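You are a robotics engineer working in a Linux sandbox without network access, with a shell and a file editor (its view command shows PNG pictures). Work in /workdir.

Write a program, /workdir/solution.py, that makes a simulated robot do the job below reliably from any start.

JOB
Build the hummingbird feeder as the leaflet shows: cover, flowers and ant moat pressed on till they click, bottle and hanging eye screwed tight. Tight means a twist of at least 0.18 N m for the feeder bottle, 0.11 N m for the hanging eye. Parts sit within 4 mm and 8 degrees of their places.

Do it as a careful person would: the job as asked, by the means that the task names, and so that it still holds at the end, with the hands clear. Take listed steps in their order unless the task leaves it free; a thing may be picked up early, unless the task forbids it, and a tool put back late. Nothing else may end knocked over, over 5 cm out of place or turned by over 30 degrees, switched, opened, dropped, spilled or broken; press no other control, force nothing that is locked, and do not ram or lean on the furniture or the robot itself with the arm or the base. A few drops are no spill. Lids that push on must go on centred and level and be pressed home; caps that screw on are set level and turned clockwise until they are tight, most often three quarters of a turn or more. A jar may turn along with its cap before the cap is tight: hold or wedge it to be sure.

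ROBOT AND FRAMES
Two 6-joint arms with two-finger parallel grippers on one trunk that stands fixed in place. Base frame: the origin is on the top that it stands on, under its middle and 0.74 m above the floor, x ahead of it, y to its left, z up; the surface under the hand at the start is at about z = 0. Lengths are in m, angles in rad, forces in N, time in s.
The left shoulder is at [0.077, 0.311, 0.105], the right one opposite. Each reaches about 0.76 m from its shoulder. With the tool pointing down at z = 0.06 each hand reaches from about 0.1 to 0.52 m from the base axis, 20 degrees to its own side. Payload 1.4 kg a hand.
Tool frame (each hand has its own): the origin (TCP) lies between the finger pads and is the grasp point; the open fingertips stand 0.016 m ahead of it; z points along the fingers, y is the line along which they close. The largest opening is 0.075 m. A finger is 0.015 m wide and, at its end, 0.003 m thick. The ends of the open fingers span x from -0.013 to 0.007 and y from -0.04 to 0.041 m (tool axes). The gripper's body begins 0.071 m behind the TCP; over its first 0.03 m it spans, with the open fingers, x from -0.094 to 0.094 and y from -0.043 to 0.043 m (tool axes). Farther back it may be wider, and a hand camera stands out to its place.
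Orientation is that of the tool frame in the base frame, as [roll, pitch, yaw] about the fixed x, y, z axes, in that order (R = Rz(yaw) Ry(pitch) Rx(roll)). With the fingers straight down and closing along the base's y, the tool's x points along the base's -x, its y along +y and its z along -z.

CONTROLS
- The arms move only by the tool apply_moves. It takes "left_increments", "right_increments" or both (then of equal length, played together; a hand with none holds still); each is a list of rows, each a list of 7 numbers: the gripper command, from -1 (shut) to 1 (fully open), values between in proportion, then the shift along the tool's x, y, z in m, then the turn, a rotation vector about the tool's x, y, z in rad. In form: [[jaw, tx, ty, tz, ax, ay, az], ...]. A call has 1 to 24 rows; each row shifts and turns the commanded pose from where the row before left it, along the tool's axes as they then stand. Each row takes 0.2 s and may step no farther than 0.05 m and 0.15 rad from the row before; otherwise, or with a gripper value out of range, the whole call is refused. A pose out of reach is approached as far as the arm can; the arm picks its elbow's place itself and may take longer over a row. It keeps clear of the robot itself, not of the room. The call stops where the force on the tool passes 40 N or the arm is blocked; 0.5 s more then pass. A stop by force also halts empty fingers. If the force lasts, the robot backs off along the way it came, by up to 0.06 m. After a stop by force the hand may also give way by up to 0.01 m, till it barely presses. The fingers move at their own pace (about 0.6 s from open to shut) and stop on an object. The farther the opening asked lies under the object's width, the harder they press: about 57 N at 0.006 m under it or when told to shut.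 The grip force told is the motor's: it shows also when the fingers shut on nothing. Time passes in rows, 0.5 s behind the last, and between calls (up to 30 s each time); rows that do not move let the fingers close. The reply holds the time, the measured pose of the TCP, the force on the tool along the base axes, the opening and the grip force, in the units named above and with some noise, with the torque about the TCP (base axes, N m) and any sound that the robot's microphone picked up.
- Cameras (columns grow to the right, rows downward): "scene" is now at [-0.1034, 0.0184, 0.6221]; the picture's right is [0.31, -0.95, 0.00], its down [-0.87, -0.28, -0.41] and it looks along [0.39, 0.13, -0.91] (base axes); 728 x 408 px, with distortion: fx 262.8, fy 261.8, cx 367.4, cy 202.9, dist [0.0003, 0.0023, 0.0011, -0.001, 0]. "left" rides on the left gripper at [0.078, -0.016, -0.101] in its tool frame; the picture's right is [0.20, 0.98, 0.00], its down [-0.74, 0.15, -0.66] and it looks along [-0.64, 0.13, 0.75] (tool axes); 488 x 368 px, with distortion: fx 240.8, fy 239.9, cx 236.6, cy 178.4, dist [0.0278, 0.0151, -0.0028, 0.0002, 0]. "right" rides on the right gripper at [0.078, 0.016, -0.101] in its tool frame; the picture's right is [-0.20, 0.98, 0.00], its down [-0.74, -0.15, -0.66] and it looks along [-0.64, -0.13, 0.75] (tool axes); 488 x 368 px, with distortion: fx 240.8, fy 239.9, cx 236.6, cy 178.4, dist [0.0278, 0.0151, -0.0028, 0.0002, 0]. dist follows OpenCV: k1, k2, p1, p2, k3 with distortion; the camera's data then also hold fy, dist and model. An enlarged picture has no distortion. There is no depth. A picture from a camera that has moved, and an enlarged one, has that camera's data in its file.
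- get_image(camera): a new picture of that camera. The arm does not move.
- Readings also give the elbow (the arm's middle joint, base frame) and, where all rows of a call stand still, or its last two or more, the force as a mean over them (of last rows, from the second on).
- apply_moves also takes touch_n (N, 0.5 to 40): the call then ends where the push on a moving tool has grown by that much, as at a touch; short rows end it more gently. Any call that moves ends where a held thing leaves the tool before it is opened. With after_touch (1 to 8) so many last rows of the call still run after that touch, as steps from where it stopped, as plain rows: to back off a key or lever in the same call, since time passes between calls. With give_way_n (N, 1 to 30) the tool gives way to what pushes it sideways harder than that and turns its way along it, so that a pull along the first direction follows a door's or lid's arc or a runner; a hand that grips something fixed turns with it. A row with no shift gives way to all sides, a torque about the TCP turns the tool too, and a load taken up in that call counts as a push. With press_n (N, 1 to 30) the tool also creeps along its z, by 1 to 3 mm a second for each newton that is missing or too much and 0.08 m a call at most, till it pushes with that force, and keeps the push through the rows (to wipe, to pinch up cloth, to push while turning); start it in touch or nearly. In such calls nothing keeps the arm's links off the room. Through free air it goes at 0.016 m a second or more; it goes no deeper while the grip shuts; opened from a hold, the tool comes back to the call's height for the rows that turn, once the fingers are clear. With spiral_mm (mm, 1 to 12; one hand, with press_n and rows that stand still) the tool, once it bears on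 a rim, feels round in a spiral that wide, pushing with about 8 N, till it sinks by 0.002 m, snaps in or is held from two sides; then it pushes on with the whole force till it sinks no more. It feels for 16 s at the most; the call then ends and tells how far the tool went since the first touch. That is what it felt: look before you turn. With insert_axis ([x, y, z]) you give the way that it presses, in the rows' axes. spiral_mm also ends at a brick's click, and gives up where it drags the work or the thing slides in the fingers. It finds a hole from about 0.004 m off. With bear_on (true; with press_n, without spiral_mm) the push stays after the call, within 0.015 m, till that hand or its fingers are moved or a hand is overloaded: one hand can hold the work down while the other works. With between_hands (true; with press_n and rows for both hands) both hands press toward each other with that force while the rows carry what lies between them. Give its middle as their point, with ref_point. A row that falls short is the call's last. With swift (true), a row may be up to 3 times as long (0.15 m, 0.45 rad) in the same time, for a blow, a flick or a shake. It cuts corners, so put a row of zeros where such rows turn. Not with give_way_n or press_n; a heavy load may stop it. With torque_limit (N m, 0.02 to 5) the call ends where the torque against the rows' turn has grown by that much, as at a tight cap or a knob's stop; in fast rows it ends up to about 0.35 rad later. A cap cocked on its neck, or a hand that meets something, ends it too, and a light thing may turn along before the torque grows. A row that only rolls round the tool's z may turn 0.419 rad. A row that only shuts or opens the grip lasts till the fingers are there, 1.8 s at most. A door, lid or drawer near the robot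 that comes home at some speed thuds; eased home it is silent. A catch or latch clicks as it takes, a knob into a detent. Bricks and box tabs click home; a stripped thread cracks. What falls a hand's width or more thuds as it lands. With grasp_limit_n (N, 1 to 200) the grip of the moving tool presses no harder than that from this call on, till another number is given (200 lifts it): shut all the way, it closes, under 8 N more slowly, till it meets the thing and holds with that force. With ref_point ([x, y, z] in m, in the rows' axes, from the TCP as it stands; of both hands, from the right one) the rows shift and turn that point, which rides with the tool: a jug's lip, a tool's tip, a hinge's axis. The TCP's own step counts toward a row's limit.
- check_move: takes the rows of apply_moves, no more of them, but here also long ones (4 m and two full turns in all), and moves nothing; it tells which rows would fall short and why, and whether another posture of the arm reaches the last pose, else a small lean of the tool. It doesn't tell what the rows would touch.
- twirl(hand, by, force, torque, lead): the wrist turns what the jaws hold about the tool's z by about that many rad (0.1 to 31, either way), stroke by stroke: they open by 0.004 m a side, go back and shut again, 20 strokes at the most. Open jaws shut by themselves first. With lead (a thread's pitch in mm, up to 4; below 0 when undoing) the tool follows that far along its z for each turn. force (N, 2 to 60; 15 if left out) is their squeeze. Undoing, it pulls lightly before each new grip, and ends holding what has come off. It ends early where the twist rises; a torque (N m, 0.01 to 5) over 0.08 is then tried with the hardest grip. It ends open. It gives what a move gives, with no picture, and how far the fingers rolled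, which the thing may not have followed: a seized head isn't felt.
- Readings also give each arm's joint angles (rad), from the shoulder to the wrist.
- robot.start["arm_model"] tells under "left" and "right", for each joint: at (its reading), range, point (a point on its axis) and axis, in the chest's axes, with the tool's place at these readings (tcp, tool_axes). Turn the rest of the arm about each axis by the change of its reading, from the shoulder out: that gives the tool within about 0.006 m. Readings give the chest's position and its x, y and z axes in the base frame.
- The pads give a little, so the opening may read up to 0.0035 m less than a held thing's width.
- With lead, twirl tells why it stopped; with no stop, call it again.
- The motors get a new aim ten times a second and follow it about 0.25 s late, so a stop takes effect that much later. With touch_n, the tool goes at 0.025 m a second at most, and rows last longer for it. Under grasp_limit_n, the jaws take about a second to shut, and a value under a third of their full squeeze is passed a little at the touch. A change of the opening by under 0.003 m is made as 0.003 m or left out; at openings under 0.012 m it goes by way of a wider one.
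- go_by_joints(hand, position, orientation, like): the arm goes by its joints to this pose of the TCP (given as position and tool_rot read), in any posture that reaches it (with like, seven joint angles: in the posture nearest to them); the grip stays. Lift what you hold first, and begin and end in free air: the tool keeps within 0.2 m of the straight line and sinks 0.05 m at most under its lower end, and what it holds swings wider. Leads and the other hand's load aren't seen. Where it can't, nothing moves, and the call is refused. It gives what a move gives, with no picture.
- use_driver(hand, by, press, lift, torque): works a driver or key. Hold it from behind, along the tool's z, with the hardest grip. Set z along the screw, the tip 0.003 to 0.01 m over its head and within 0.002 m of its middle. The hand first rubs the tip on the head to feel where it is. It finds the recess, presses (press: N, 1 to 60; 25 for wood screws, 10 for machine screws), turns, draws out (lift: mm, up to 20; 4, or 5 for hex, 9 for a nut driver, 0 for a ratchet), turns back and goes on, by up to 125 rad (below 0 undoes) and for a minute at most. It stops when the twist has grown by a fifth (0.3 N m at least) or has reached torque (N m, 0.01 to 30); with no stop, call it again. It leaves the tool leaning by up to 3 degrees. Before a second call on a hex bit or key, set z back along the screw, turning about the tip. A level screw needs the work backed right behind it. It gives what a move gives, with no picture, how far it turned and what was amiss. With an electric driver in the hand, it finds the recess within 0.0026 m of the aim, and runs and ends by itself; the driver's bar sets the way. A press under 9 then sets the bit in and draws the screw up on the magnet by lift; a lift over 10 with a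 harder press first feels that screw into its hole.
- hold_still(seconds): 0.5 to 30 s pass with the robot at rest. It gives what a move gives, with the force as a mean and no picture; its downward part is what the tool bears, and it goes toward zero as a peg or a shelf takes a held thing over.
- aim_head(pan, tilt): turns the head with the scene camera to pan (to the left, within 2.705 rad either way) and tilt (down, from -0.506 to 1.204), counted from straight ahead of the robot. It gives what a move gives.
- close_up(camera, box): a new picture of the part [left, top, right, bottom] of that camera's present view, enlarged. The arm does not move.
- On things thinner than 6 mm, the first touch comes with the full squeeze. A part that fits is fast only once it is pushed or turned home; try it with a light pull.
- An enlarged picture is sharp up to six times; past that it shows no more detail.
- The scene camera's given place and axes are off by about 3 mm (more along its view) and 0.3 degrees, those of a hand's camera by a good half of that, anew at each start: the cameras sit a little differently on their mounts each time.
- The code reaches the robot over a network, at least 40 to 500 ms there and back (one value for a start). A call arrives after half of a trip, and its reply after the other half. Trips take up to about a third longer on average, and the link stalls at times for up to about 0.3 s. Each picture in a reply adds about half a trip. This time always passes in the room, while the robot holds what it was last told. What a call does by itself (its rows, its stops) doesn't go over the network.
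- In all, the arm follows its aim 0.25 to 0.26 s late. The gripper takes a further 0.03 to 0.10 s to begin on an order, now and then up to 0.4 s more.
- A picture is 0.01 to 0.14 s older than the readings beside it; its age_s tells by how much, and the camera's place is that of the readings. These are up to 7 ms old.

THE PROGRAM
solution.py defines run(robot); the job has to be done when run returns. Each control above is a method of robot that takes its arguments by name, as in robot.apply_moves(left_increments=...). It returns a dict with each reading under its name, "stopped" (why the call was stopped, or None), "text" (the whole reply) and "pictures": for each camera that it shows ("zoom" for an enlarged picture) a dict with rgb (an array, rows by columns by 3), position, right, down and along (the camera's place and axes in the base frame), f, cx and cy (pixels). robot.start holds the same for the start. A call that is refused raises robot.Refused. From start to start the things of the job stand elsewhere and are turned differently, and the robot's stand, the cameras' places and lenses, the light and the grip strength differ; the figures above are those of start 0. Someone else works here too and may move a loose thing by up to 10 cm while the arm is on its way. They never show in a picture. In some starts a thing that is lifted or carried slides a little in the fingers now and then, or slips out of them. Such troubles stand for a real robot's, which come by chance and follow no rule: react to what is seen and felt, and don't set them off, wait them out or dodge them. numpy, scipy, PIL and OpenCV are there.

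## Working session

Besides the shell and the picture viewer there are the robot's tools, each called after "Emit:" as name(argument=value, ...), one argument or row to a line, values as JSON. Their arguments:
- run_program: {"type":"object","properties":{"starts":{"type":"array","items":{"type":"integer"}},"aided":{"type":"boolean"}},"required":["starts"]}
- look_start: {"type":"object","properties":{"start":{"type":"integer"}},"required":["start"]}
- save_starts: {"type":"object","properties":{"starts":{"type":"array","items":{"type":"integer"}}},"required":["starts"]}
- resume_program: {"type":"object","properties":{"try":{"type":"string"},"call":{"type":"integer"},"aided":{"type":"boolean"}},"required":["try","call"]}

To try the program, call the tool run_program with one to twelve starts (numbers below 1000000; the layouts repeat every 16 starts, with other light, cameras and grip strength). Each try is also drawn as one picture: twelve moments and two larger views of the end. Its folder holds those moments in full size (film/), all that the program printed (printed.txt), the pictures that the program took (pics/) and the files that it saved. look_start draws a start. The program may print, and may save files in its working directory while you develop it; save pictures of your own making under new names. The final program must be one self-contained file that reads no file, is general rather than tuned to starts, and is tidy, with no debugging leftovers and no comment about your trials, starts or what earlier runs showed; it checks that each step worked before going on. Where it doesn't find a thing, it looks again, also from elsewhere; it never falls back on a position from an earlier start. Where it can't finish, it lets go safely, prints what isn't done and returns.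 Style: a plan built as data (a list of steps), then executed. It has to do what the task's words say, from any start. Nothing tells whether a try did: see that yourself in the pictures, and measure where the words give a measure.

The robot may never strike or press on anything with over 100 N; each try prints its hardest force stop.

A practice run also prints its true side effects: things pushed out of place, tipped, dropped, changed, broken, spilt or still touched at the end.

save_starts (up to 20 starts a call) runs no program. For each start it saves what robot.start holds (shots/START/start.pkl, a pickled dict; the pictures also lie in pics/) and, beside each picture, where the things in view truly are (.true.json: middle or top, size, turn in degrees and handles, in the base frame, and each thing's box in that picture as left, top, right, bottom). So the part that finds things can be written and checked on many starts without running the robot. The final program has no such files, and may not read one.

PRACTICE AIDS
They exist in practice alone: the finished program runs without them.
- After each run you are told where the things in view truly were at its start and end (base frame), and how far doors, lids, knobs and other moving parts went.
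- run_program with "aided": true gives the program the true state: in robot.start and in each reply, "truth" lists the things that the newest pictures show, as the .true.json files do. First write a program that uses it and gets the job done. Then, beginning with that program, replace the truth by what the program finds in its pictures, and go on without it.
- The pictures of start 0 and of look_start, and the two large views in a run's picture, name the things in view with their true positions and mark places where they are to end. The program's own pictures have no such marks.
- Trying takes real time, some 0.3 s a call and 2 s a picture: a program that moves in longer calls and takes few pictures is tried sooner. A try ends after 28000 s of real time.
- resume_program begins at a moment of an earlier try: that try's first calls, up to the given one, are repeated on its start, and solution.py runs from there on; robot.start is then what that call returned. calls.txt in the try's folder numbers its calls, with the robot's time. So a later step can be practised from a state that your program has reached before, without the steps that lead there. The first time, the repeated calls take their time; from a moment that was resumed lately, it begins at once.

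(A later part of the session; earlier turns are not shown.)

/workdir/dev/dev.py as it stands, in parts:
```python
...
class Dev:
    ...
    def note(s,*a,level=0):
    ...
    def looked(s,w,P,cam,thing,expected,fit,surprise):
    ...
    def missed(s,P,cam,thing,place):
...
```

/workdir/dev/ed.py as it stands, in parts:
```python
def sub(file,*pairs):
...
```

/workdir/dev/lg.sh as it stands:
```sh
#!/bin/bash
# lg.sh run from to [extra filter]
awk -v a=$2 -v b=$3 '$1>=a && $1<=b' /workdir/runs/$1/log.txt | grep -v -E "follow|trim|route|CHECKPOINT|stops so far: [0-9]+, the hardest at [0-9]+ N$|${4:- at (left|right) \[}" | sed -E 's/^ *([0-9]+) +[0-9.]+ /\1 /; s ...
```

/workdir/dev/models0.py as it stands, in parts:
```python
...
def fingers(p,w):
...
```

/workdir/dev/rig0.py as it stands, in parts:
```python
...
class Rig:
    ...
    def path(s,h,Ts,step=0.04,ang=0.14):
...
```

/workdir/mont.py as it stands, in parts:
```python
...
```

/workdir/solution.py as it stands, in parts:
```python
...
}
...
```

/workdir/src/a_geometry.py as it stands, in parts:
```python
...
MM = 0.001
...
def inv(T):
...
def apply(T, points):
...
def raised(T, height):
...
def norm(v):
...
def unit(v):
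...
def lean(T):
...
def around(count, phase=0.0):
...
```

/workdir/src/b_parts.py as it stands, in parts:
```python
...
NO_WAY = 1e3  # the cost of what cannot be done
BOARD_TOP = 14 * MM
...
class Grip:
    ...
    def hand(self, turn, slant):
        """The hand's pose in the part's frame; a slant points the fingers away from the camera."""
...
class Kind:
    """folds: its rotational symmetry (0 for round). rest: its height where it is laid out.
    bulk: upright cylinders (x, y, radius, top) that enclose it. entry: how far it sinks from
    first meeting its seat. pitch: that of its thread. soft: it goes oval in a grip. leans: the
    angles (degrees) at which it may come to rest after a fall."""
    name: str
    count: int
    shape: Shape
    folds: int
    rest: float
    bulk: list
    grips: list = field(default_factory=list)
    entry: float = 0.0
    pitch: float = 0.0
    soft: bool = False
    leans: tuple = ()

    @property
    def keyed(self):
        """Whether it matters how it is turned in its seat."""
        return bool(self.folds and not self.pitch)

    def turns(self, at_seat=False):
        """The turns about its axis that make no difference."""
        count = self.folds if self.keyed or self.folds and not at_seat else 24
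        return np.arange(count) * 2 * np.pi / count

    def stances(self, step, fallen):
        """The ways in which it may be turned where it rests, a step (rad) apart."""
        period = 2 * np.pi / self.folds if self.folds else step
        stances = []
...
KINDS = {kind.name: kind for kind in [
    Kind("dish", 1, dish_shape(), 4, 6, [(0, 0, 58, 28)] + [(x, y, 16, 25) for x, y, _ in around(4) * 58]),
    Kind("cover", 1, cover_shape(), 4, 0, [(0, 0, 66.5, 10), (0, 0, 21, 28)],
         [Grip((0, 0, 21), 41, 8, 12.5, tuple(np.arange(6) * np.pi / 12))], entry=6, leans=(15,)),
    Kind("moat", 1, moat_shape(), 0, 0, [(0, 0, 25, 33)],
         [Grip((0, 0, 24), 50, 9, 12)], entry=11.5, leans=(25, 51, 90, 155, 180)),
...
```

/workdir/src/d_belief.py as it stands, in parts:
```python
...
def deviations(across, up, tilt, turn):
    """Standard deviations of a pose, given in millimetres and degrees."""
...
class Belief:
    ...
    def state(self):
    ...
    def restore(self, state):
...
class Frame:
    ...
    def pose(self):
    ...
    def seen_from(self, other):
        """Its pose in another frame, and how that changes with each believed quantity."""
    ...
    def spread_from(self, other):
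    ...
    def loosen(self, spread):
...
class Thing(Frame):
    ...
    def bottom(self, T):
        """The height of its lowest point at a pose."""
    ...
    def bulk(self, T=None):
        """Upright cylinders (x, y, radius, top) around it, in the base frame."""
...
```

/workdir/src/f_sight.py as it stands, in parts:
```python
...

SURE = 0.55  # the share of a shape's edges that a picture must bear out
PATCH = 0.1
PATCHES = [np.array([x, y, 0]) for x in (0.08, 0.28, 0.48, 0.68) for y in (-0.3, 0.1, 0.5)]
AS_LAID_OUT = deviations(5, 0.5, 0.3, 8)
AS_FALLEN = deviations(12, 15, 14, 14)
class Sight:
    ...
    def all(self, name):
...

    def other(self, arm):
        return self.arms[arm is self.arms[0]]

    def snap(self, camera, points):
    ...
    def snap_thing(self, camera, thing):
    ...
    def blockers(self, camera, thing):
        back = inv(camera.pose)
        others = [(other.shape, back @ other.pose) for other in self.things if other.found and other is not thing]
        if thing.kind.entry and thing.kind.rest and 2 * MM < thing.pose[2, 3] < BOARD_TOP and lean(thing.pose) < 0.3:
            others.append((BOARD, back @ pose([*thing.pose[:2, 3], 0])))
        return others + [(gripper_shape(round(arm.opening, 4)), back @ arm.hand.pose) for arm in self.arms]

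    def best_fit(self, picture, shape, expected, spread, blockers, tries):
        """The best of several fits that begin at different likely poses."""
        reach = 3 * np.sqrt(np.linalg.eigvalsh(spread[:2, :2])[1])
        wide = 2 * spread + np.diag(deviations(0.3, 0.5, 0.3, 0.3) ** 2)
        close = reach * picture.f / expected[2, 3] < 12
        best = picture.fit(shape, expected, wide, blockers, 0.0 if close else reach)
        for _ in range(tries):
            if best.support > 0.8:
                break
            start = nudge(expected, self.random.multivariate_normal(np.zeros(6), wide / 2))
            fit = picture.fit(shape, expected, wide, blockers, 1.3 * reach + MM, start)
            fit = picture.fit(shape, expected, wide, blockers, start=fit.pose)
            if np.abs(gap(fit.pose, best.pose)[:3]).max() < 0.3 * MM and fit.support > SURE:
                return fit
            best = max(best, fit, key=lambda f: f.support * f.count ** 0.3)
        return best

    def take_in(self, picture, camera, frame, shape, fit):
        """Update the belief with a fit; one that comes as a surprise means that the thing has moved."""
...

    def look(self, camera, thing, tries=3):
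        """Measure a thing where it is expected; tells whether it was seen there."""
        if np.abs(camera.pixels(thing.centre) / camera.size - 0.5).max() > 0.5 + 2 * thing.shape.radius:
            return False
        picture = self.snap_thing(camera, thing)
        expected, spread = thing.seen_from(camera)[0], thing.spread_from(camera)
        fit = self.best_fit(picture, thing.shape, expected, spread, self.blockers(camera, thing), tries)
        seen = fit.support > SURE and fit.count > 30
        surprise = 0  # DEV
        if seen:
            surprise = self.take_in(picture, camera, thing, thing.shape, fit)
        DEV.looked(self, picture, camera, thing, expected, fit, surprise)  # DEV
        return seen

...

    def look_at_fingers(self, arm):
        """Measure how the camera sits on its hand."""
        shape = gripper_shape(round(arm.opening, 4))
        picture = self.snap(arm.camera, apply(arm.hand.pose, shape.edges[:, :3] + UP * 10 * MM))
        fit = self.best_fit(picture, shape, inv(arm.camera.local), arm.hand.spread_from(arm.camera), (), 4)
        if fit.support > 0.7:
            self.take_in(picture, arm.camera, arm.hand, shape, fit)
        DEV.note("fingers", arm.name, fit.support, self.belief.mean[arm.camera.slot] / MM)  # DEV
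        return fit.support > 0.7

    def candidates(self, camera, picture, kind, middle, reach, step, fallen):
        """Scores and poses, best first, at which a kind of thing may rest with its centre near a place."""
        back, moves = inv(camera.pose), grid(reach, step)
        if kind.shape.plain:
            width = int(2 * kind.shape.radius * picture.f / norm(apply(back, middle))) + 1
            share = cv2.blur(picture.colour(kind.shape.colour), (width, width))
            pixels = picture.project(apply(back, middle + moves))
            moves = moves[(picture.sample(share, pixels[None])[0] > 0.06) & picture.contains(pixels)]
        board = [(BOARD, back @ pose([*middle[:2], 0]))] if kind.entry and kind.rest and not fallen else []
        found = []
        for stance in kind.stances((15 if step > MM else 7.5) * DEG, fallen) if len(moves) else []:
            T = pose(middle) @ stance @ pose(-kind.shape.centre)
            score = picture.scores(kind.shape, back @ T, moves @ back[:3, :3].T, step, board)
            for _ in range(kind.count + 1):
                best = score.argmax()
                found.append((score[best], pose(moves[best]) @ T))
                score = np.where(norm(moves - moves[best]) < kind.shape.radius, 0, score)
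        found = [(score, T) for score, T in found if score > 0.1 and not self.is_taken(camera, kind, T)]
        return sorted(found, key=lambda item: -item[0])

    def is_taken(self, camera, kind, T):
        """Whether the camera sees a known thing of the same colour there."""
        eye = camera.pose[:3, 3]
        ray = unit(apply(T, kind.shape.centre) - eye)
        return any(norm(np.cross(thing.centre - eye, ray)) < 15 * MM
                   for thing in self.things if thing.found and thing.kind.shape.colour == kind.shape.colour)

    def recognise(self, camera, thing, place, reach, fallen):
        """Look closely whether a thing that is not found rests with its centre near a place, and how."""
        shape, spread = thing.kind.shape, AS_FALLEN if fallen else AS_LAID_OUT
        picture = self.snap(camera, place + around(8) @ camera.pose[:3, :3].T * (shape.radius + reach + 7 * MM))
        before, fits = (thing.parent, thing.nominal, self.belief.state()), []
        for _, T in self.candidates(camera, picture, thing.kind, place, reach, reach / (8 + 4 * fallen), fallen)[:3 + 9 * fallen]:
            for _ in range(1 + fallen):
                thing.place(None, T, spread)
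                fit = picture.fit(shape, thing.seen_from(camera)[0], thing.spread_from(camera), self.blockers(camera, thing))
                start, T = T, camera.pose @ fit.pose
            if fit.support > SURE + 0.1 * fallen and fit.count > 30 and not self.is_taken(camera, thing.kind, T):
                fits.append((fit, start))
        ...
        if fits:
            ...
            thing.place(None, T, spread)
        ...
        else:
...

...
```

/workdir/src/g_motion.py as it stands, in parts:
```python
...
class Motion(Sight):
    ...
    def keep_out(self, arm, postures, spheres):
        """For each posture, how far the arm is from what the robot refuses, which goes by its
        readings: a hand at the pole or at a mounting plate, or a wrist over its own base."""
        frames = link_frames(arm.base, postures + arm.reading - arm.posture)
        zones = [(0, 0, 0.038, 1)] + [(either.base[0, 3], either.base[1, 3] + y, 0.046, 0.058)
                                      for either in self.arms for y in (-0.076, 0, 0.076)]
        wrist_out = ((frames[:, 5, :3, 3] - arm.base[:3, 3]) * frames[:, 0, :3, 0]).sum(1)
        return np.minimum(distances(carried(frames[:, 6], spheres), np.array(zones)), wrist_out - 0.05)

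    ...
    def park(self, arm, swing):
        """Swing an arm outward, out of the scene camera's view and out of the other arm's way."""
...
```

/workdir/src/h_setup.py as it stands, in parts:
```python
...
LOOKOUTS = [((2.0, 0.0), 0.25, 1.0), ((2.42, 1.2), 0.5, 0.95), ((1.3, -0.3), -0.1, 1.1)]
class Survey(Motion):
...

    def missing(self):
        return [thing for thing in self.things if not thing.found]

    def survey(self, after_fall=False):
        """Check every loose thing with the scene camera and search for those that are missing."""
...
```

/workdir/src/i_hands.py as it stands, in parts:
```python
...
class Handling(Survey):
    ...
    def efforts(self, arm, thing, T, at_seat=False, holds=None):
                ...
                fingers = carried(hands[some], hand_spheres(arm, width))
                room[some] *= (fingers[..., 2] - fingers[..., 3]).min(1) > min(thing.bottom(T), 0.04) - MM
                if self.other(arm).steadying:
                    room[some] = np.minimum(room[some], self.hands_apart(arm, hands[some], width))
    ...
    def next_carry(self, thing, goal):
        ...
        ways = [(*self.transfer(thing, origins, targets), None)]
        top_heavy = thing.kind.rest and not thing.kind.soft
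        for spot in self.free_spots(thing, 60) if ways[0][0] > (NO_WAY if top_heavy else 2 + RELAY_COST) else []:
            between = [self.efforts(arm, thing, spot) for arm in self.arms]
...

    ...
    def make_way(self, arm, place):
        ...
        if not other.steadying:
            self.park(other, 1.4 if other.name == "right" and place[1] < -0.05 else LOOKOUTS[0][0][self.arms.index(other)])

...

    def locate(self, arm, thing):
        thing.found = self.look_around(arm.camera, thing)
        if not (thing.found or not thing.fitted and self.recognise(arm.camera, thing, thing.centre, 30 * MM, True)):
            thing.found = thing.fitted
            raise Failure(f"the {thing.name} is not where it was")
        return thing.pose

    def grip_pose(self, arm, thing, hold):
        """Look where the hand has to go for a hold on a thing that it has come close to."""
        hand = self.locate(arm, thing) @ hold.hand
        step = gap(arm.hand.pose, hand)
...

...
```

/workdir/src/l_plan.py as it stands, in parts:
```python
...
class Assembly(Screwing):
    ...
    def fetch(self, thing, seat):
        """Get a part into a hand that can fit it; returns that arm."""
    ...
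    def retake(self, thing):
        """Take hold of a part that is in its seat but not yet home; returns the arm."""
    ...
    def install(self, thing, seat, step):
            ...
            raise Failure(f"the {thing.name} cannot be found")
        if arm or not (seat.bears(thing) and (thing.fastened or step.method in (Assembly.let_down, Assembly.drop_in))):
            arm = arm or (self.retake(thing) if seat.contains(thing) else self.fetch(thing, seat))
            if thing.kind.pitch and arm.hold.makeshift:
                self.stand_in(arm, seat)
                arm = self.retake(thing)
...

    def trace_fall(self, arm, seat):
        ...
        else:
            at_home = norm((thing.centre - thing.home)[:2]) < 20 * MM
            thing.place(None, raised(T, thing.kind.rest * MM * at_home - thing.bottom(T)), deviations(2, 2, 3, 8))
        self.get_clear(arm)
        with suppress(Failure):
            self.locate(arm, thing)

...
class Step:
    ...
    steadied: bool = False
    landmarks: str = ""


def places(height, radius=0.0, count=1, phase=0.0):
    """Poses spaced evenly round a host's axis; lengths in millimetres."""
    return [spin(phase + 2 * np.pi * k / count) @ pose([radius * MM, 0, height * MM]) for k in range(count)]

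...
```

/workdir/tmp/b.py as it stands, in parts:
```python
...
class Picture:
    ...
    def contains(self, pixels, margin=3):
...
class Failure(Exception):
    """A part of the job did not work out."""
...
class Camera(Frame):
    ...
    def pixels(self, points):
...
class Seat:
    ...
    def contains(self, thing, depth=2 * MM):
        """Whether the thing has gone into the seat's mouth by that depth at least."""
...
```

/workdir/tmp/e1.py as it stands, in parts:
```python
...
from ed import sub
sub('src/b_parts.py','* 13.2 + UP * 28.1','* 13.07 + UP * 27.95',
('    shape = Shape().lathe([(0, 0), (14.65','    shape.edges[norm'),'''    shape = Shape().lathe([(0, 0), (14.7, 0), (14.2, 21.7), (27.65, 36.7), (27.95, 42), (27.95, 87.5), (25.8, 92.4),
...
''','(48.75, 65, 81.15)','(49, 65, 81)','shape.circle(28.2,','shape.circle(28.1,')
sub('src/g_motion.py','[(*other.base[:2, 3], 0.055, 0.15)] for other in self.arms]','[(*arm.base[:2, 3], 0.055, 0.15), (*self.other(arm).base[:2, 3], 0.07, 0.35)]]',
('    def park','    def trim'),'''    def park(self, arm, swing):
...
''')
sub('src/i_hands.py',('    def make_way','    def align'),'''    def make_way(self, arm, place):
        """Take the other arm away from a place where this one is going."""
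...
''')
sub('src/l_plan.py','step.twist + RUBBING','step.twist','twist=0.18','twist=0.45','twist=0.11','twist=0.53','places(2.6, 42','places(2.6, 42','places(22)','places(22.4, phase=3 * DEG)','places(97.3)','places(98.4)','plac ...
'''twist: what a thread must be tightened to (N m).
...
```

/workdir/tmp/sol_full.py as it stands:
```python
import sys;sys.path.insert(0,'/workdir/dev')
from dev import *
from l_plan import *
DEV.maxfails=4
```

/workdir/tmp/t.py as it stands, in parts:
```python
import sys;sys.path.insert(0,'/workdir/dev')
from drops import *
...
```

```bash
cd /workdir && W=130 dev/lg.sh 033_start37 190 290 | grep -v -E "flower|perch|valve|moat|dish|eye|bottle"; cd runs/033_start37/fits; ls | awk -F_ '$1>=196 && $1<=290' | grep -E "ring.*jpg" | tr '\n' ' '
```

```text
190 FAILURE the left arm was stopped on its way
199 .look left ring sup 0.91 346 sur 48 d [14.1 2.2 -6.1] [1.7 0.1 0.6] at [354.3 232.1 5.4] 0.69
200 CARRY ring 1.57 left 0.10 False
202 .look left ring sup 0.00 0 sur 0 d [0.0 0.0 0.0] [0.0 0.0 0.0] at [354.3 232.1 5.4] 0.69
203 .look left ring sup 0.00 0 sur 0 d [0.0 0.0 0.0] [0.0 0.0 0.0] at [354.3 232.1 5.4] 0.69
204 .look left ring sup 0.53 183 sur 0 d [1.0 2.8 -14.2] [-45.6 -13.0 1.7] at [354.3 232.1 5.4] 0.69
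205 recognise left ring True [354.2 232.1 7.4] [6.7]
205 .look left ring sup 0.67 99 sur 0 d [0.0 0.0 0.0] [0.0 0.0 0.0] at [334.3 260.2 12.2] 51.02
205 FAILURE the ring does not lie as it did
212 CARRY ring 2.71 left -0.50 False
215 .look left ring sup 0.15 255 sur 0 d [9.1 10.4 -1.2] [1.5 1.0 -8.1] at [334.3 260.2 12.2] 51.02
216 .look left ring sup 0.22 239 sur 0 d [11.5 10.2 7.5] [10.6 6.5 -4.7] at [334.3 260.2 12.2] 51.02
217 .look left ring sup 0.40 315 sur 0 d [13.0 11.4 23.9] [34.9 0.9 22.2] at [334.3 260.2 12.2] 51.02
218 recognise left ring True [334.4 261.7 13.4] []
218 FAILURE the ring is not where it was
255 recognise scene ring False [342.5 227.5 23.0] [9.8]
255 .look scene ring sup 0.98 202 sur 0 d [0.0 0.0 0.0] [0.0 0.0 0.0] at [343.7 227.8 20.9] 0.03
255 CARRY ring 4.33 left -0.10 False
258 .look left ring sup 0.08 344 sur 0 d [-6.9 -4.2 -0.6] [-0.1 0.2 -0.3] at [343.7 227.8 20.9] 0.03
259 .look left ring sup 0.85 333 sur 67 d [-11.8 -8.7 11.8] [-0.9 -1.2 1.2] at [353.1 232.1 7.6] 0.79
259   align [11.7 5.9 -13.7] [1.1 -0.3 -1.5] [5.3 2.7 -1.7 0.4 -0.1 -0.5]
261 .look left ring sup 0.00 0 sur 0 d [0.0 0.0 0.0] [0.0 0.0 0.0] at [353.1 232.1 7.6] 0.79
262 .look left ring sup 0.00 0 sur 0 d [0.0 0.0 0.0] [0.0 0.0 0.0] at [353.1 232.1 7.6] 0.79
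263 .look left ring sup 0.39 341 sur 0 d [-2.3 3.1 -19.1] [-48.4 -21.6 9.7] at [353.1 232.1 7.6] 0.79
264 recognise left ring True [353.1 232.1 9.6] [6.9 6.8 6.8 6.7 6.8]
264 .look left ring sup 0.69 247 sur 0 d [0.0 0.0 0.0] [0.0 0.0 0.0] at [352.7 233.9 7.7] 46.68
264 FAILURE the ring does not lie as it did
271 CARRY ring 5.79 left 0.80 False
274 .look left ring sup 0.18 337 sur 0 d [-1.4 0.3 0.6] [-3.0 8.0 -1.2] at [352.7 233.9 7.7] 46.68
275 .look left ring sup 0.31 366 sur 0 d [-1.6 -0.2 9.6] [-31.4 -3.7 6.0] at [352.7 233.9 7.7] 46.68
276 .look left ring sup 0.92 349 sur 10 d [-1.1 0.1 1.2] [-46.4 -3.7 4.7] at [352.0 232.5 7.1] 0.65
276 FAILURE the ring does not lie as it did
282 CARRY ring 5.10 left 0.60 False
284 .look left ring sup 0.00 0 sur 0 d [0.0 0.0 0.0] [0.0 0.0 0.0] at [352.0 232.5 7.1] 0.65
285 .look left ring sup 0.00 0 sur 0 d [0.0 0.0 0.0] [0.0 0.0 0.0] at [352.0 232.5 7.1] 0.65
286 .look left ring sup 0.26 163 sur 0 d [6.1 14.7 -3.3] [14.6 -3.9 3.0] at [352.0 232.5 7.1] 0.65
287 recognise left ring True [352.0 232.6 9.1] []
287 FAILURE the ring is not where it was
0199_ring.jpg 0202_ring.jpg 0203_ring.jpg 0204_ring.jpg 0205_ring.jpg 0215_ring.jpg 0216_ring.jpg 0217_ring.jpg 0218_missring.jpg 0255_ring.jpg 0258_ring.jpg 0259_ring.jpg 0261_ring.jpg 0262_ring.jpg 0263_ring.jpg 0264_ring.jpg 0274_ring.jpg 0275_ring.jpg 0276_ring.jpg 0284_ring.jpg 0285_ring.jpg 0286_ring.jpg 0287_missring.jpg 
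```

```bash
cd /workdir && W=130 dev/lg.sh 033_start43 169 275 | grep -v -E "flower|perch|valve|moat|dish|eye|bottle"; cd runs/033_start43/fits; ls | awk -F_ '$1>=170 && $1<=275' | grep -E "ring.*jpg" | tr '\n' ' '
```

```text
169 FAILURE the left arm was stopped on its way
177 .look left ring sup 0.00 0 sur 0 d [0.0 0.0 0.0] [0.0 0.0 0.0] at [243.4 162.7 0.1] 0.57
178 .look left ring sup 0.00 0 sur 0 d [0.0 0.0 0.0] [0.0 0.0 0.0] at [243.4 162.7 0.1] 0.57
179 .look left ring sup 0.00 0 sur 0 d [0.0 0.0 0.0] [0.0 0.0 0.0] at [243.4 162.7 0.1] 0.57
180 recognise left ring True [243.4 162.7 2.1] []
211 recognise scene ring False [692.5 92.5 23.0] []
212 recognise scene ring False [625.0 135.0 23.0] []
213 recognise scene ring False [577.5 377.5 23.0] []
214 recognise scene ring False [652.5 347.5 23.0] []
215 recognise scene ring False [275.0 0.0 23.0] []
216 recognise scene ring False [305.0 -435.0 23.0] []
217 recognise scene ring False [72.5 -207.5 23.0] []
230 recognise scene ring True [532.5 -410.0 25.0] []
231 recognise scene ring True [260.0 -462.5 25.0] [6.9 6.6]
231 .look scene ring sup 0.69 102 sur 0 d [0.0 0.0 0.0] [0.0 0.0 0.0] at [237.0 -420.0 77.0] 50.97
233 .look right ring sup 0.57 172 sur 125 d [-6.0 17.6 -12.6] [2.4 4.3 3.7] at [229.4 -417.1 94.4] 56.70
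233 CARRY ring 3.03 right 0.70 False
235 .look right ring sup 0.08 352 sur 0 d [-1.8 -2.2 -2.4] [0.1 0.4 -0.1] at [229.4 -417.1 94.4] 56.70
236 .look right ring sup 0.09 337 sur 0 d [13.1 -6.0 -1.6] [0.1 12.6 2.6] at [229.4 -417.1 94.4] 56.70
237 .look right ring sup 0.50 89 sur 0 d [-15.0 23.8 -1.7] [13.5 -1.3 2.7] at [229.4 -417.1 94.4] 56.70
238 recognise right ring True [229.4 -418.8 95.5] [9.5 6.7]
238 .look right ring sup 0.95 48 sur 0 d [0.0 0.0 0.0] [0.0 0.0 0.0] at [190.0 -438.6 103.1] 78.54
238 FAILURE the ring does not lie as it did
248 .look right ring sup 0.20 350 sur 0 d [0.7 -9.2 -5.3] [-0.8 -0.4 -0.8] at [190.0 -438.6 103.1] 78.54
249 .look right ring sup 0.24 359 sur 0 d [13.5 -5.2 -5.2] [1.4 -1.1 -2.9] at [190.0 -438.6 103.1] 78.54
250 .look right ring sup 0.53 134 sur 0 d [-9.0 16.3 3.6] [-7.5 35.3 -1.9] at [190.0 -438.6 103.1] 78.54
252 recognise right ring True [229.1 -639.6 25.0] []
253 recognise right ring True [229.1 -614.6 25.0] []
254 recognise right ring True [284.1 -467.1 25.0] []
255 recognise right ring True [256.6 -472.1 25.0] []
256 recognise right ring True [236.6 -482.1 25.0] [6.6]
256 .look right ring sup 0.66 134 sur 0 d [0.0 0.0 0.0] [0.0 0.0 0.0] at [229.5 -438.9 61.3] 57.25
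256 CARRY ring 5.09 right -1.10 True
259 .look right ring sup 0.12 359 sur 0 d [-3.7 5.8 0.1] [1.0 1.7 4.9] at [229.5 -438.9 61.3] 57.25
260 .look right ring sup 0.13 360 sur 0 d [-11.0 -9.0 -0.4] [1.3 -0.2 4.7] at [229.5 -438.9 61.3] 57.25
261 .look right ring sup 0.60 73 sur 81 d [-28.2 35.2 -33.1] [-1.2 39.5 -14.2] at [268.1 -440.6 99.7] 80.10
261 FAILURE the ring does not lie as it did
268 CARRY ring 7.11 right 1.50 True
271 .look right ring sup 0.22 357 sur 0 d [-5.6 6.7 0.6] [-0.4 -3.1 -2.6] at [268.1 -440.6 99.7] 80.10
272 .look right ring sup 0.21 342 sur 0 d [-11.5 10.2 -0.1] [-2.7 -2.8 -2.5] at [268.1 -440.6 99.7] 80.10
273 .look right ring sup 0.39 82 sur 0 d [-33.7 32.1 -9.6] [-8.2 3.6 -2.3] at [268.1 -440.6 99.7] 80.10
274 recognise right ring True [269.4 -442.1 100.1] []
274 FAILURE the ring is not where it was
0177_ring.jpg 0178_ring.jpg 0179_ring.jpg 0180_missring.jpg 0211_missring.jpg 0212_missring.jpg 0213_missring.jpg 0214_missring.jpg 0215_missring.jpg 0216_missring.jpg 0217_missring.jpg 0230_missring.jpg 0231_ring.jpg 0233_ring.jpg 0235_ring.jpg 0236_ring.jpg 0237_ring.jpg 0238_ring.jpg 0248_ring.jpg 0249_ring.jpg 0250_ring.jpg 0252_missring.jpg 0253_missring.jpg 0254_missring.jpg 0255_missring.jpg 0256_ring.jpg 0259_ring.jpg 0260_ring.jpg 0261_ring.jpg 0271_ring.jpg 0272_ring.jpg 0273_ring.jpg 0274_missring.jpg 
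```

```bash
cd /workdir && for s in 35 36 45; do grep -E "DROP|FAILURE|CARRY|from |gripped|GAVE" runs/033_start$s/log.txt | cut -c1-120; echo; done
```

```text
  94  163.2 CARRY cover 1.68 left 0.20 False
 101  184.2 gripped cover 40.00 41
 139  228.0 CARRY flower 1.63 left 0.00 False
 147  246.6 gripped flower 27.40 28
 147  246.6 DROP ('flower', 'lift', 0.9)
 149  250.2 from [162.6 460.8 40.6]
 150  251.4 FAILURE the left arm was stopped on its way
 159  257.5 CARRY flower 1.64 left 0.00 False
 169  267.7 gripped flower 27.40 28
 175  281.3 DROP ('flower', 'seat', 0.2)
 177  283.9 from [257.9 181.6 59.5]
 178  285.1 FAILURE the left arm was stopped on its way
 187  292.2 CARRY flower 7.03 left 0.30 False
 220  341.4 gripped flower 2.60 29.50
 220  341.4 FAILURE the fingers did not close on the flower
 227  348.3 CARRY flower 7.72 left 0.20 False
 233  357.5 FAILURE the flower is not where it was
 296  407.4 CARRY flower 1014.98 left 2.50 True
 308  424.9 gripped flower 0.00 16
 308  424.9 FAILURE the fingers did not close on the flower
 314  429.9 CARRY flower 1018.67 left 2.50 True
 314  429.9 FAILURE neither hand can bring the flower to its place
 320  436.2 CARRY flower 1018.79 left 2.50 True
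 320  436.2 FAILURE neither hand can bring the flower to its place

  95  172.8 CARRY cover 1.74 left 0.20 False
 110  203.2 gripped cover 40.00 41
 137  239.7 CARRY flower 1.80 left 0.00 False
 146  253.6 gripped flower 26.60 28
 148  256.5 DROP ('flower', 'carry', 0.45)
 150  260.6 from [320.1 280.3 64.4]
 151  261.6 FAILURE the left arm was stopped on its way
 162  271.6 CARRY flower 5.18 left 1.10 True
 174  291.8 FAILURE the flower does not lie as it did
 180  298.6 CARRY flower 6.54 left 0.80 False
 220  356.7 gripped flower 2.20 28
 220  356.7 FAILURE the fingers did not close on the flower
 227  364.5 CARRY flower 7.69 left 1.50 True
 232  373.2 FAILURE the flower does not lie as it did
 238  385.3 CARRY flower 5.67 left 0.30 False
 251  407.8 !! apply_moves stopped in row 9 (left hand): the force on the tool passed its limit at 44 N (the readings ar
 251  407.8 FAILURE the left arm was stopped on its way
 258  415.2 CARRY flower 7.93 left 0.70 False
 292  458.1 gripped flower 26.60 28
 344  520.7 FAILURE the flower did not click
 351  524.9 FAILURE the left arm was stopped on its way

  95  160.6 CARRY cover 1.73 left 0.20 False
 104  182.3 gripped cover 40.10 41
 107  190.0 FAILURE the right arm was stopped on its way
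 141  224.0 CARRY bottle 1.21 left 0.20 False
 153  243.0 gripped bottle 53.80 55.50
 185  287.9 gripped bottle 54.20 55.50
 198  314.6 gripped bottle 54.00 55.50
 211  341.3 gripped bottle 54.20 55.50
 229  372.8 gripped bottle 54.20 55.50
 244  401.3 gripped bottle 54.00 55.50
 275  430.0 CARRY moat 2.89 right 0.60 False
 284  450.5 gripped moat 48.70 50
 286  453.3 DROP ('moat', 'carry', 0.5)
 288  458.6 from [362.9 -72.7 159.7]
 289  459.9 FAILURE the right arm was stopped on its way
 345  575.8 CARRY moat 9.08 right 2.50 True
 355  601.2 gripped moat 48.20 50
 368  621.7 CARRY moat 8.49 right 2.50 True
 376  652.1 gripped moat 48.20 50
 380  663.5 !! apply_moves stopped in row 4 (right hand): the force on the tool passed its limit at 45 N (the readings a
 380  663.5 FAILURE the right arm was stopped on its way
 389  667.0 FAILURE there is no room to set the moat down
 395  675.7 FAILURE the right hand cannot bring the moat to its place
 401  678.5 FAILURE there is no room to set the moat down
 407  681.8 FAILURE the right hand cannot bring the moat to its place
```

```bash
cd /workdir && W=125 dev/lg.sh 033_start35 178 221 | cut -c1-125| head -60; cd runs/033_start35/fits; ls | awk -F_ '$1>=178 && $1<=235' | grep -E "jpg" | tr '\n' ' '
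```

```text
178 FAILURE the left arm was stopped on its way
186 .look left flower sup 0.97 248 sur 152 d [-2.6 1.7 -4.2] [-1.1 -29.6 -20.0] at [28.4 32.2 8.5] 35.32
187 CARRY flower 7.03 left 0.30 False
190 .look left flower sup 0.93 249 sur 4 d [1.2 0.4 0.7] [0.3 0.4 0.1] at [28.4 32.5 8.6] 35.52
190   align [-1.2 0.9 0.7] [-1.5 0.6 0.2] [-0.6 0.4 0.1 -0.6 0.2 0.1]
192 .look left flower sup 0.95 248 sur 1 d [0.0 -0.2 -0.2] [0.1 -0.0 -0.0] at [28.4 32.5 8.6] 35.54
192   align [-1.4 -1.2 -4.5] [-0.3 0.6 -0.3] [-1.1 -1.0 -3.0 -0.3 0.5 -0.1]
201 .look left flower sup 0.95 246 sur 8 d [0.3 -1.1 0.2] [-0.3 -0.2 0.2] at [28.1 32.5 8.5] 35.53
201   align [-1.5 -1.3 -4.3] [0.2 -0.1 -0.3] [-1.3 -1.1 -2.9 0.2 -0.0 -0.1]
210 .look left flower sup 0.94 248 sur 10 d [-0.3 -0.7 -0.2] [-0.3 -0.5 0.3] at [28.0 32.5 8.4] 35.50
210   align [-1.4 -0.9 -4.2] [-0.2 0.4 -0.5] [-1.1 -0.8 -2.8 -0.2 0.3 -0.2]
219 .look left flower sup 0.95 246 sur 7 d [-0.1 -0.2 0.3] [-0.3 -0.3 0.4] at [28.0 32.5 8.4] 35.51
219   align [-1.3 -1.1 -4.1] [-0.1 0.3 -0.3] [-1.0 -0.9 -2.7 -0.1 0.2 -0.1]
220 gripped flower 2.60 29.50
220 FAILURE the fingers did not close on the flower
0179_fail_scene.jpg 0180_fail_left.jpg 0181_fail_right.jpg 0186_flower.jpg 0190_flower.jpg 0192_flower.jpg 0201_flower.jpg 0210_flower.jpg 0219_flower.jpg 0221_fail_scene.jpg 0222_fail_left.jpg 0223_fail_right.jpg 0230_flower.jpg 0231_flower.jpg 0232_flower.jpg 0233_missflower.jpg 0234_fail_scene.jpg 0235_fail_left.jpg 
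```

```bash
cd /workdir && python3 mont.py tmp/m.png 3 0.6 runs/033_start35/fits/0186_flower.jpg runs/033_start35/fits/0219_flower.jpg runs/033_start35/fits/0222_fail_left.jpg $(ls runs/033_start36/fits/02[01]*_flower.jpg | tail -1) runs/033_start36/fits/0222_fail_left.jpg $(ls runs/033_start36/fits/034*_fail_left.jpg|head -1); W=125 dev/lg.sh 033_start45 104 108 'xxx'
```

```text
104 ..  at left [225.0 -143.4 28.3] F [2.7 -6.3 1.4] M [1.0 4.0 0.0] w 40.10
104 gripped cover 40.10 41
105 ..  at left [224.8 -140.8 49.7] F [-0.9 2.7 -1.2] M [-3.0 0.0 3.0] w 40.10
106 .look left cover sup 0.97 825 sur 0 d [0.2 0.0 0.0] [-0.0 0.0 0.0] at [4.2 -0.0 27.9] 0.51
107 !! apply_moves None right hand out of reach, approached as far as the arm can: row 18 (row 18: the arm would meet the oth
107 ..  at right [290.8 -310.7 175.7] F [-2.1 -0.9 -2.1] M [-1.0 6.0 -2.0] w 74.90
107 FAILURE the right arm was stopped on its way
```

View /workdir/tmp/m.png

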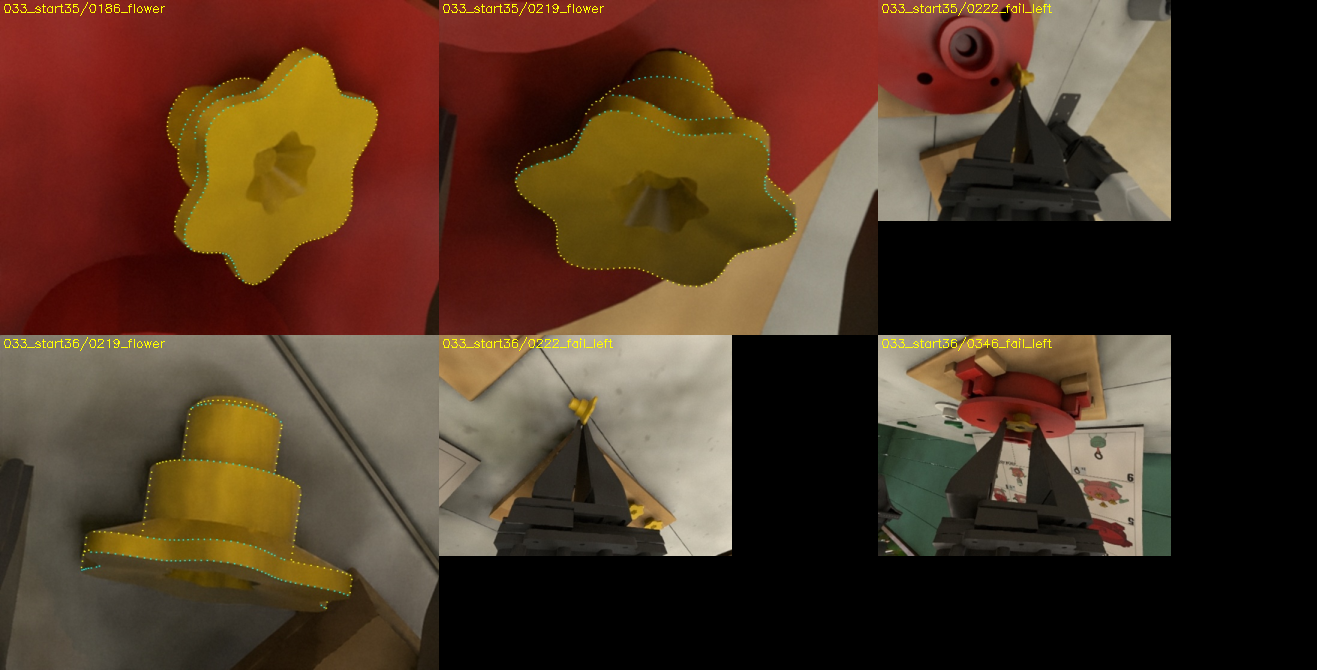

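```bash
cd /workdir && cp -r src tmp/src_033 && cat > tmp/e.py <<'EOF'
import sys;sys.path.insert(0,'/workdir/dev')
from ed import sub
sub('src/i_hands.py',
'''            self.park(other, 1.4 if other.name == "right" and place[1] < -0.05 else LOOKOUTS[0][0][self.arms.index(other)])''',
'''            crossing = other.name == "right" and min(place[1], arm.hand.pose[1, 3]) < -0.05
            self.park(other, 1.4 if crossing else LOOKOUTS[0][0][self.arms.index(other)])''')
sub('src/g_motion.py',
'''        zones = [(0, 0, 0.038, 1)] + [(either.base[0, 3], either.base[1, 3] + y, 0.046, 0.058)
                                      for either in self.arms for y in (-0.076, 0, 0.076)]
''','''        zones = [(0, 0, 0.046, 1), (*arm.base[:2, 3], 0.07, 0.15)]
        zones += [(either.base[0, 3], either.base[1, 3] + y, 0.046, 0.058) for either in self.arms for y in (-0.076, 0, 0.076)]
''',
'a hand at the pole or at a mounting plate, or a wrist over its own base','a hand at the pole, its shoulder or a mounting plate, or a wrist over its own base')
sub('src/f_sight.py',
'''        if thing.kind.entry and thing.kind.rest and 2 * MM < thing.pose[2, 3] < BOARD_TOP and lean(thing.pose) < 0.3:''',
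'''        if thing.kind.sunk and 2 * MM < thing.pose[2, 3] < BOARD_TOP and lean(thing.pose) < 0.3:''',
'''if kind.entry and kind.rest and not fallen else []''','''if kind.sunk and not fallen else []''',
'''SURE = 0.55  # the share of a shape's edges that a picture must bear out
''','''SURE, SURER, CERTAIN = 0.55, 0.68, 0.8  # shares of a shape's edges that a picture bears out
''',
('    def look(self, camera','    def look_at_fingers'),
'''    def ground(self, thing, place, reach=0.0):
        """The height of the highest other part that stands within reach of a place."""
        cylinders = np.vstack([np.zeros(4)] + [other.bulk() for other in self.things if other.found and other is not thing])
        return cylinders[norm(cylinders[:, :2] - place[:2]) < cylinders[:, 2] + reach, 3].max(initial=0.0)

    def can_rest(self, thing, T):
        """Whether a thing at a pose would lie on something, and not within the robot."""
        centre = apply(T, thing.kind.shape.centre)
        top = max(BOARD_TOP, thing.kind.rest * MM, self.ground(thing, centre, thing.kind.shape.radius))
        from_robot = min(norm(centre[:2] - place) for place in [np.zeros(2)] + [arm.base[:2, 3] for arm in self.arms])
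        return -18 * MM < thing.bottom(T) < top + 18 * MM and from_robot > 0.06

    def look(self, camera, thing, tries=3, sure=SURE):
        """Measure a thing where it is expected; tells whether it was seen there."""
        if np.abs(camera.pixels(thing.centre) / camera.size - 0.5).max() > 0.5 + 2 * thing.shape.radius:
            return False
        picture = self.snap_thing(camera, thing)
        expected, spread = thing.seen_from(camera)[0], thing.spread_from(camera)
        fit = self.best_fit(picture, thing.shape, expected, spread, self.blockers(camera, thing), tries)
        seen = fit.support > sure and fit.count > 30
        surprise = 0  # DEV
        if seen:
            surprise = self.take_in(picture, camera, thing, thing.shape, fit)
        DEV.looked(self, picture, camera, thing, expected, fit, surprise)  # DEV
        return seen

    def look_around(self, camera, thing):
        """As look, but also for a thing that has shifted or tipped a little."""
        if self.look(camera, thing):
            return True
        before = self.belief.state()
        for spread, tries, sure in ((deviations(2, 2, 4, 4), 8, SURE), (deviations(6, 6, 14, 14), 20, SURER)):
            thing.loosen(spread)
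            if self.look(camera, thing, tries, sure):
                return True
        self.belief.restore(before)
        return False

''',
'''            if best.support > 0.8:''','''            if best.support > CERTAIN:''',
('    def recognise(self',None),
'''    def sighting(self, camera, thing, place, reach, fallen):
        """Look closely whether a thing rests with its centre near a place. Returns the best fit, if
        there is one, with the pose that it began at and its picture."""
        shape, spread, back = thing.kind.shape, AS_FALLEN if fallen else AS_LAID_OUT, inv(camera.pose)
        way_up = (camera.pose[:3, 3] - place) / (camera.pose[2, 3] - place[2])
        for _ in range(10 * fallen):
            place = place + way_up * 5 * MM * (place[2] - shape.centre[2] < self.ground(thing, place))
        picture = self.snap(camera, place + around(8) @ camera.pose[:3, :3].T * (shape.radius + reach + 7 * MM))
        before, sightings = (thing.parent, thing.nominal, self.belief.state()), []
        for _, T in self.candidates(camera, picture, thing.kind, place, reach, reach / (8 + 4 * fallen), fallen)[:3 + 9 * fallen]:
            for _ in range(1 + fallen):
                thing.place(None, T, spread)
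                fit = picture.fit(shape, back @ T, thing.spread_from(camera), self.blockers(camera, thing))
                start, T = T, camera.pose @ fit.pose
            if fit.support > (SURER if fallen else SURE) and fit.count > 30 + 30 * fallen and self.can_rest(thing, T):
                sightings.append((fit, start, picture))
        thing.parent, thing.nominal = before[:2]
        self.belief.restore(before[2])
        DEV.note("recognise", camera.name, thing.name, fallen, place / MM, np.array([10 * s[0].support for s in sightings]))  # DEV
        sightings or DEV.missed(picture, camera, thing, place)  # DEV
        return sorted(sightings, key=lambda item: item[0].worth)[-1:]

    def recognise(self, camera, things, places, reach, fallen):
        """Find things of one kind at the places, of those given, where they show most clearly."""
        things, sightings = list(things), []
        for place in places:
            if sum(fit.support > CERTAIN for fit, _, _ in sightings) < len(things):
                sightings += self.sighting(camera, things[0], place, reach, fallen)
        for fit, start, picture in sorted(sightings, key=lambda item: -item[0].worth):
            if things and not self.is_taken(camera, things[0].kind, camera.pose @ fit.pose):
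                thing = things.pop(0)
                thing.place(None, start, AS_FALLEN if fallen else AS_LAID_OUT)
                thing.found = True
                self.take_in(picture, camera, thing, thing.kind.shape, fit)
                DEV.looked(self, picture, camera, thing, fit.pose, fit, 0)  # DEV

    def search(self, camera, names, patches, fallen=False):
        """Search patches of the table for the things of these names that are not found."""
        found = {name: [] for name in names if self.missing(name)}
        for middle in patches if found else []:
            halves = middle + around(2, np.pi / 2) * PATCH
            picture = self.snap(camera, np.vstack([half + around(8) * (PATCH + 0.09) for half in halves]))
            for name, half in itertools.product(found, halves):
                kind = KINDS[name]
                height = 25 * MM if fallen else kind.rest * MM + kind.shape.centre[2]
                found[name] += self.candidates(camera, picture, kind, np.r_[half[:2], height], PATCH, 2.5 * MM, fallen)
        for name, scored in found.items():
            places = []
            for _, T in sorted(scored, key=lambda item: -item[0]):
                place = apply(T, KINDS[name].shape.centre)
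                if len(places) <= KINDS[name].count + 5 and all(norm(place - other) > 20 * MM for other in places):
                    places.append(place)
            self.recognise(camera, self.missing(name), places, (15 if fallen else 8) * MM, fallen)
''',
'''    def other(self, arm):''','''    def missing(self, name=None):
        return [thing for thing in self.things if not thing.found and name in (None, thing.name)]

    def other(self, arm):''',
('    def is_taken(','    def sighting'),
'''    def is_taken(self, camera, kind, T):
        """Whether what the camera sees there is a known thing."""
        eye = camera.pose[:3, 3]
        ray = unit(apply(T, kind.shape.centre) - eye)
        return any(norm(np.cross(thing.centre - eye, ray)) < 15 * MM for thing in self.things
                   if thing.found and (thing.kind.shape.colour == kind.shape.colour or not kind.shape.plain))

''')
sub('src/h_setup.py','''    def missing(self):
        return [thing for thing in self.things if not thing.found]

''','')
sub('src/c_vision.py','''    count: int


@dataclass
class Edges''','''    count: int

    @property
    def worth(self):
        return self.support * self.count ** 0.1


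@dataclass
class Edges''')
sub('src/i_hands.py',('    def locate(','    def grip_pose'),
'''    def locate(self, arm, thing):
        thing.found = self.look_around(arm.camera, thing)
        if not thing.found and not thing.fitted:
            self.recognise(arm.camera, [thing], [thing.centre], 30 * MM, True)
        if not thing.found:
            thing.found = thing.fitted
            raise Failure(f"the {thing.name} is not where it was")
        return thing.pose

''')
sub('src/b_parts.py','''    def turns(self, at_seat''','''    @property
    def sunk(self):
        """Whether it is laid out standing in a hole of the board."""
        return bool(self.entry) and 0 < self.rest * MM < BOARD_TOP

    def turns(self, at_seat''')
sub('src/i_hands.py','''        top_heavy = thing.kind.rest and not thing.kind.soft
''','','(NO_WAY if top_heavy else','(NO_WAY if thing.kind.sunk else')
sub('src/l_plan.py','''            at_home = norm((thing.centre - thing.home)[:2]) < 20 * MM
            thing.place(None, raised(T, thing.kind.rest * MM * at_home - thing.bottom(T)), deviations(2, 2, 3, 8))
''','''            at_home = norm((thing.centre - thing.home)[:2]) < 20 * MM
            height = thing.kind.rest * MM if at_home else self.ground(thing, thing.centre)
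            thing.place(None, raised(T, height - thing.bottom(T)), deviations(2, 2, 3, 8))
''')
EOF
python3 tmp/e.py && ls tmp/*.py dev/*.py | tr '\n' ' '; ls shots
```

```text
dev/ba.py dev/build.py dev/data.py dev/dev.py dev/drops.py dev/ed.py dev/kin0.py dev/lag.py dev/models0.py dev/rig0.py dev/shapefit.py dev/tr.py dev/viz.py dev/why.py tmp/a.py tmp/b.py tmp/built.py tmp/c.py tmp/d.py tmp/e.py tmp/e1.py tmp/em.py tmp/em2.py tmp/em3.py tmp/p1.py tmp/pr.py tmp/pr2.py tmp/pr3.py tmp/sol_full.py tmp/sol_ring.py tmp/sup.py tmp/sup2.py tmp/t.py tmp/v1.py 0
1
10
11
12
13
14
15
2
3
4
5
6
7
8
```

```bash
cd /workdir && cat > tmp/e.py <<'EOF'
import sys;sys.path.insert(0,'/workdir/dev')
from ed import sub
sub('src/f_sight.py','''            if fit.support > (SURER if fallen else SURE) and fit.count > 30 + 30 * fallen and self.can_rest(thing, T):
                sightings.append((fit, start, picture))
''','''            clear = fit.support > (SURER if fallen else SURE) and fit.count > 30 + 30 * fallen
            if clear and self.can_rest(thing, T) and not self.is_taken(camera, thing.kind, T):
                sightings.append((fit, start, picture))
''')
sub('src/i_hands.py','''                room[some] *= (fingers[..., 2] - fingers[..., 3]).min(1) > min(thing.bottom(T), 0.04) - MM
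''','''                too_deep = min(thing.bottom(T), 0.04) - MM - (fingers[..., 2] - fingers[..., 3]).min(1)
                room[some] = np.where(too_deep > 0, np.minimum(room[some], -3 * too_deep), room[some])
''')
sub('src/l_plan.py','''            arm = arm or (self.retake(thing) if seat.contains(thing) else self.fetch(thing, seat))
            if thing.kind.pitch and arm.hold.makeshift:
''','''            tipped = not arm and lean(thing.pose) > 30 * DEG
            arm = arm or (self.retake(thing) if seat.contains(thing) else self.fetch(thing, seat))
            if step.fastens and (tipped or arm.hold.makeshift):
''','''(thing.fastened or step.method in (Assembly.let_down, Assembly.drop_in))''','''(thing.fastened or not step.fastens)''',
'''    landmarks: str = ""
''','''    landmarks: str = ""

    @property
    def fastens(self):
        return self.method in (Assembly.snap_on, Assembly.screw_in)
''')
EOF
python3 tmp/e.py && cat tmp/t.py && python3 tmp/t.py 2>&1 | tail -30
```

```text
import sys;sys.path.insert(0,'/workdir/dev')
from drops import *
import io;DEV.log=io.StringIO()
w=DEV.resume(Assembly,None,'runs/031_start8/cp_cover0.pkl');rng=np.random.default_rng(1)
print([(t.name,(t.centre/MM).round()) for t in w.things if not t.fitted]);cover=w.all('cover')[0];bottle=w.all('bottle')[0];moat=w.all('moat')[0]
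for step in PLAN[3:4]+PLAN[6:7]:
    th=w.all(step.part)[0];seat=Seat(w.all(step.host)[0],step.places[0]);t=time.time()
    c,a,h,s=w.next_carry(th,seat.goal(th));print(step.part,'normal',round(c,2),a.name,round(h.slant,1),s is not None,round(time.time()-t,1),'s',len(th.kind.stances(15*DEG,True)))
    for ln in th.kind.leans[-1:]:
        R=[]
        for k in range(2):
            st=spin(k*np.pi/4)@pose(turn=[ln*DEG,0,0]);th.place(None,pose([0.27,-0.05,-th.bottom(st)])@st,AS_FALLEN)
            c,a,h,s=w.next_carry(th,seat.goal(th));R.append(f'{c:.0f}{a.name[0]}{h.slant:.1f}{"*"*(s is not None)}')
        print('  ',ln,*R,round(time.time()-t),'s')
    th.place(seat.host,seat.local,AS_LAID_OUT/10)
[('moat', array([ 250., -284.,   16.])), ('bottle', array([371., 497.,  59.])), ('flower', array([303., 458.,  15.])), ('flower', array([312., 404.,  15.])), ('flower', array([293., 513.,  15.])), ('flower', array([321., 350.,  15.])), ('ring', array([391., 385.,  23.])), ('eye', array([381., 444.,  24.]))]
flower normal 2.41 left -0.1 False 0.1 s 104
   180 1043r2.5* 1043r2.5* 6 s
moat normal 3.16 right 0.0 True 6.2 s 98
   180 9r2.5* 9r2.5* 12 s
```

```bash
cd /workdir && cp solution.py tmp/sol_drops.py && sed 's/maxfails=4/maxfails=9/' tmp/sol_full.py > solution.py && cat solution.py
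```

```text
import sys;sys.path.insert(0,'/workdir/dev')
from dev import *
from l_plan import *
DEV.maxfails=9
```

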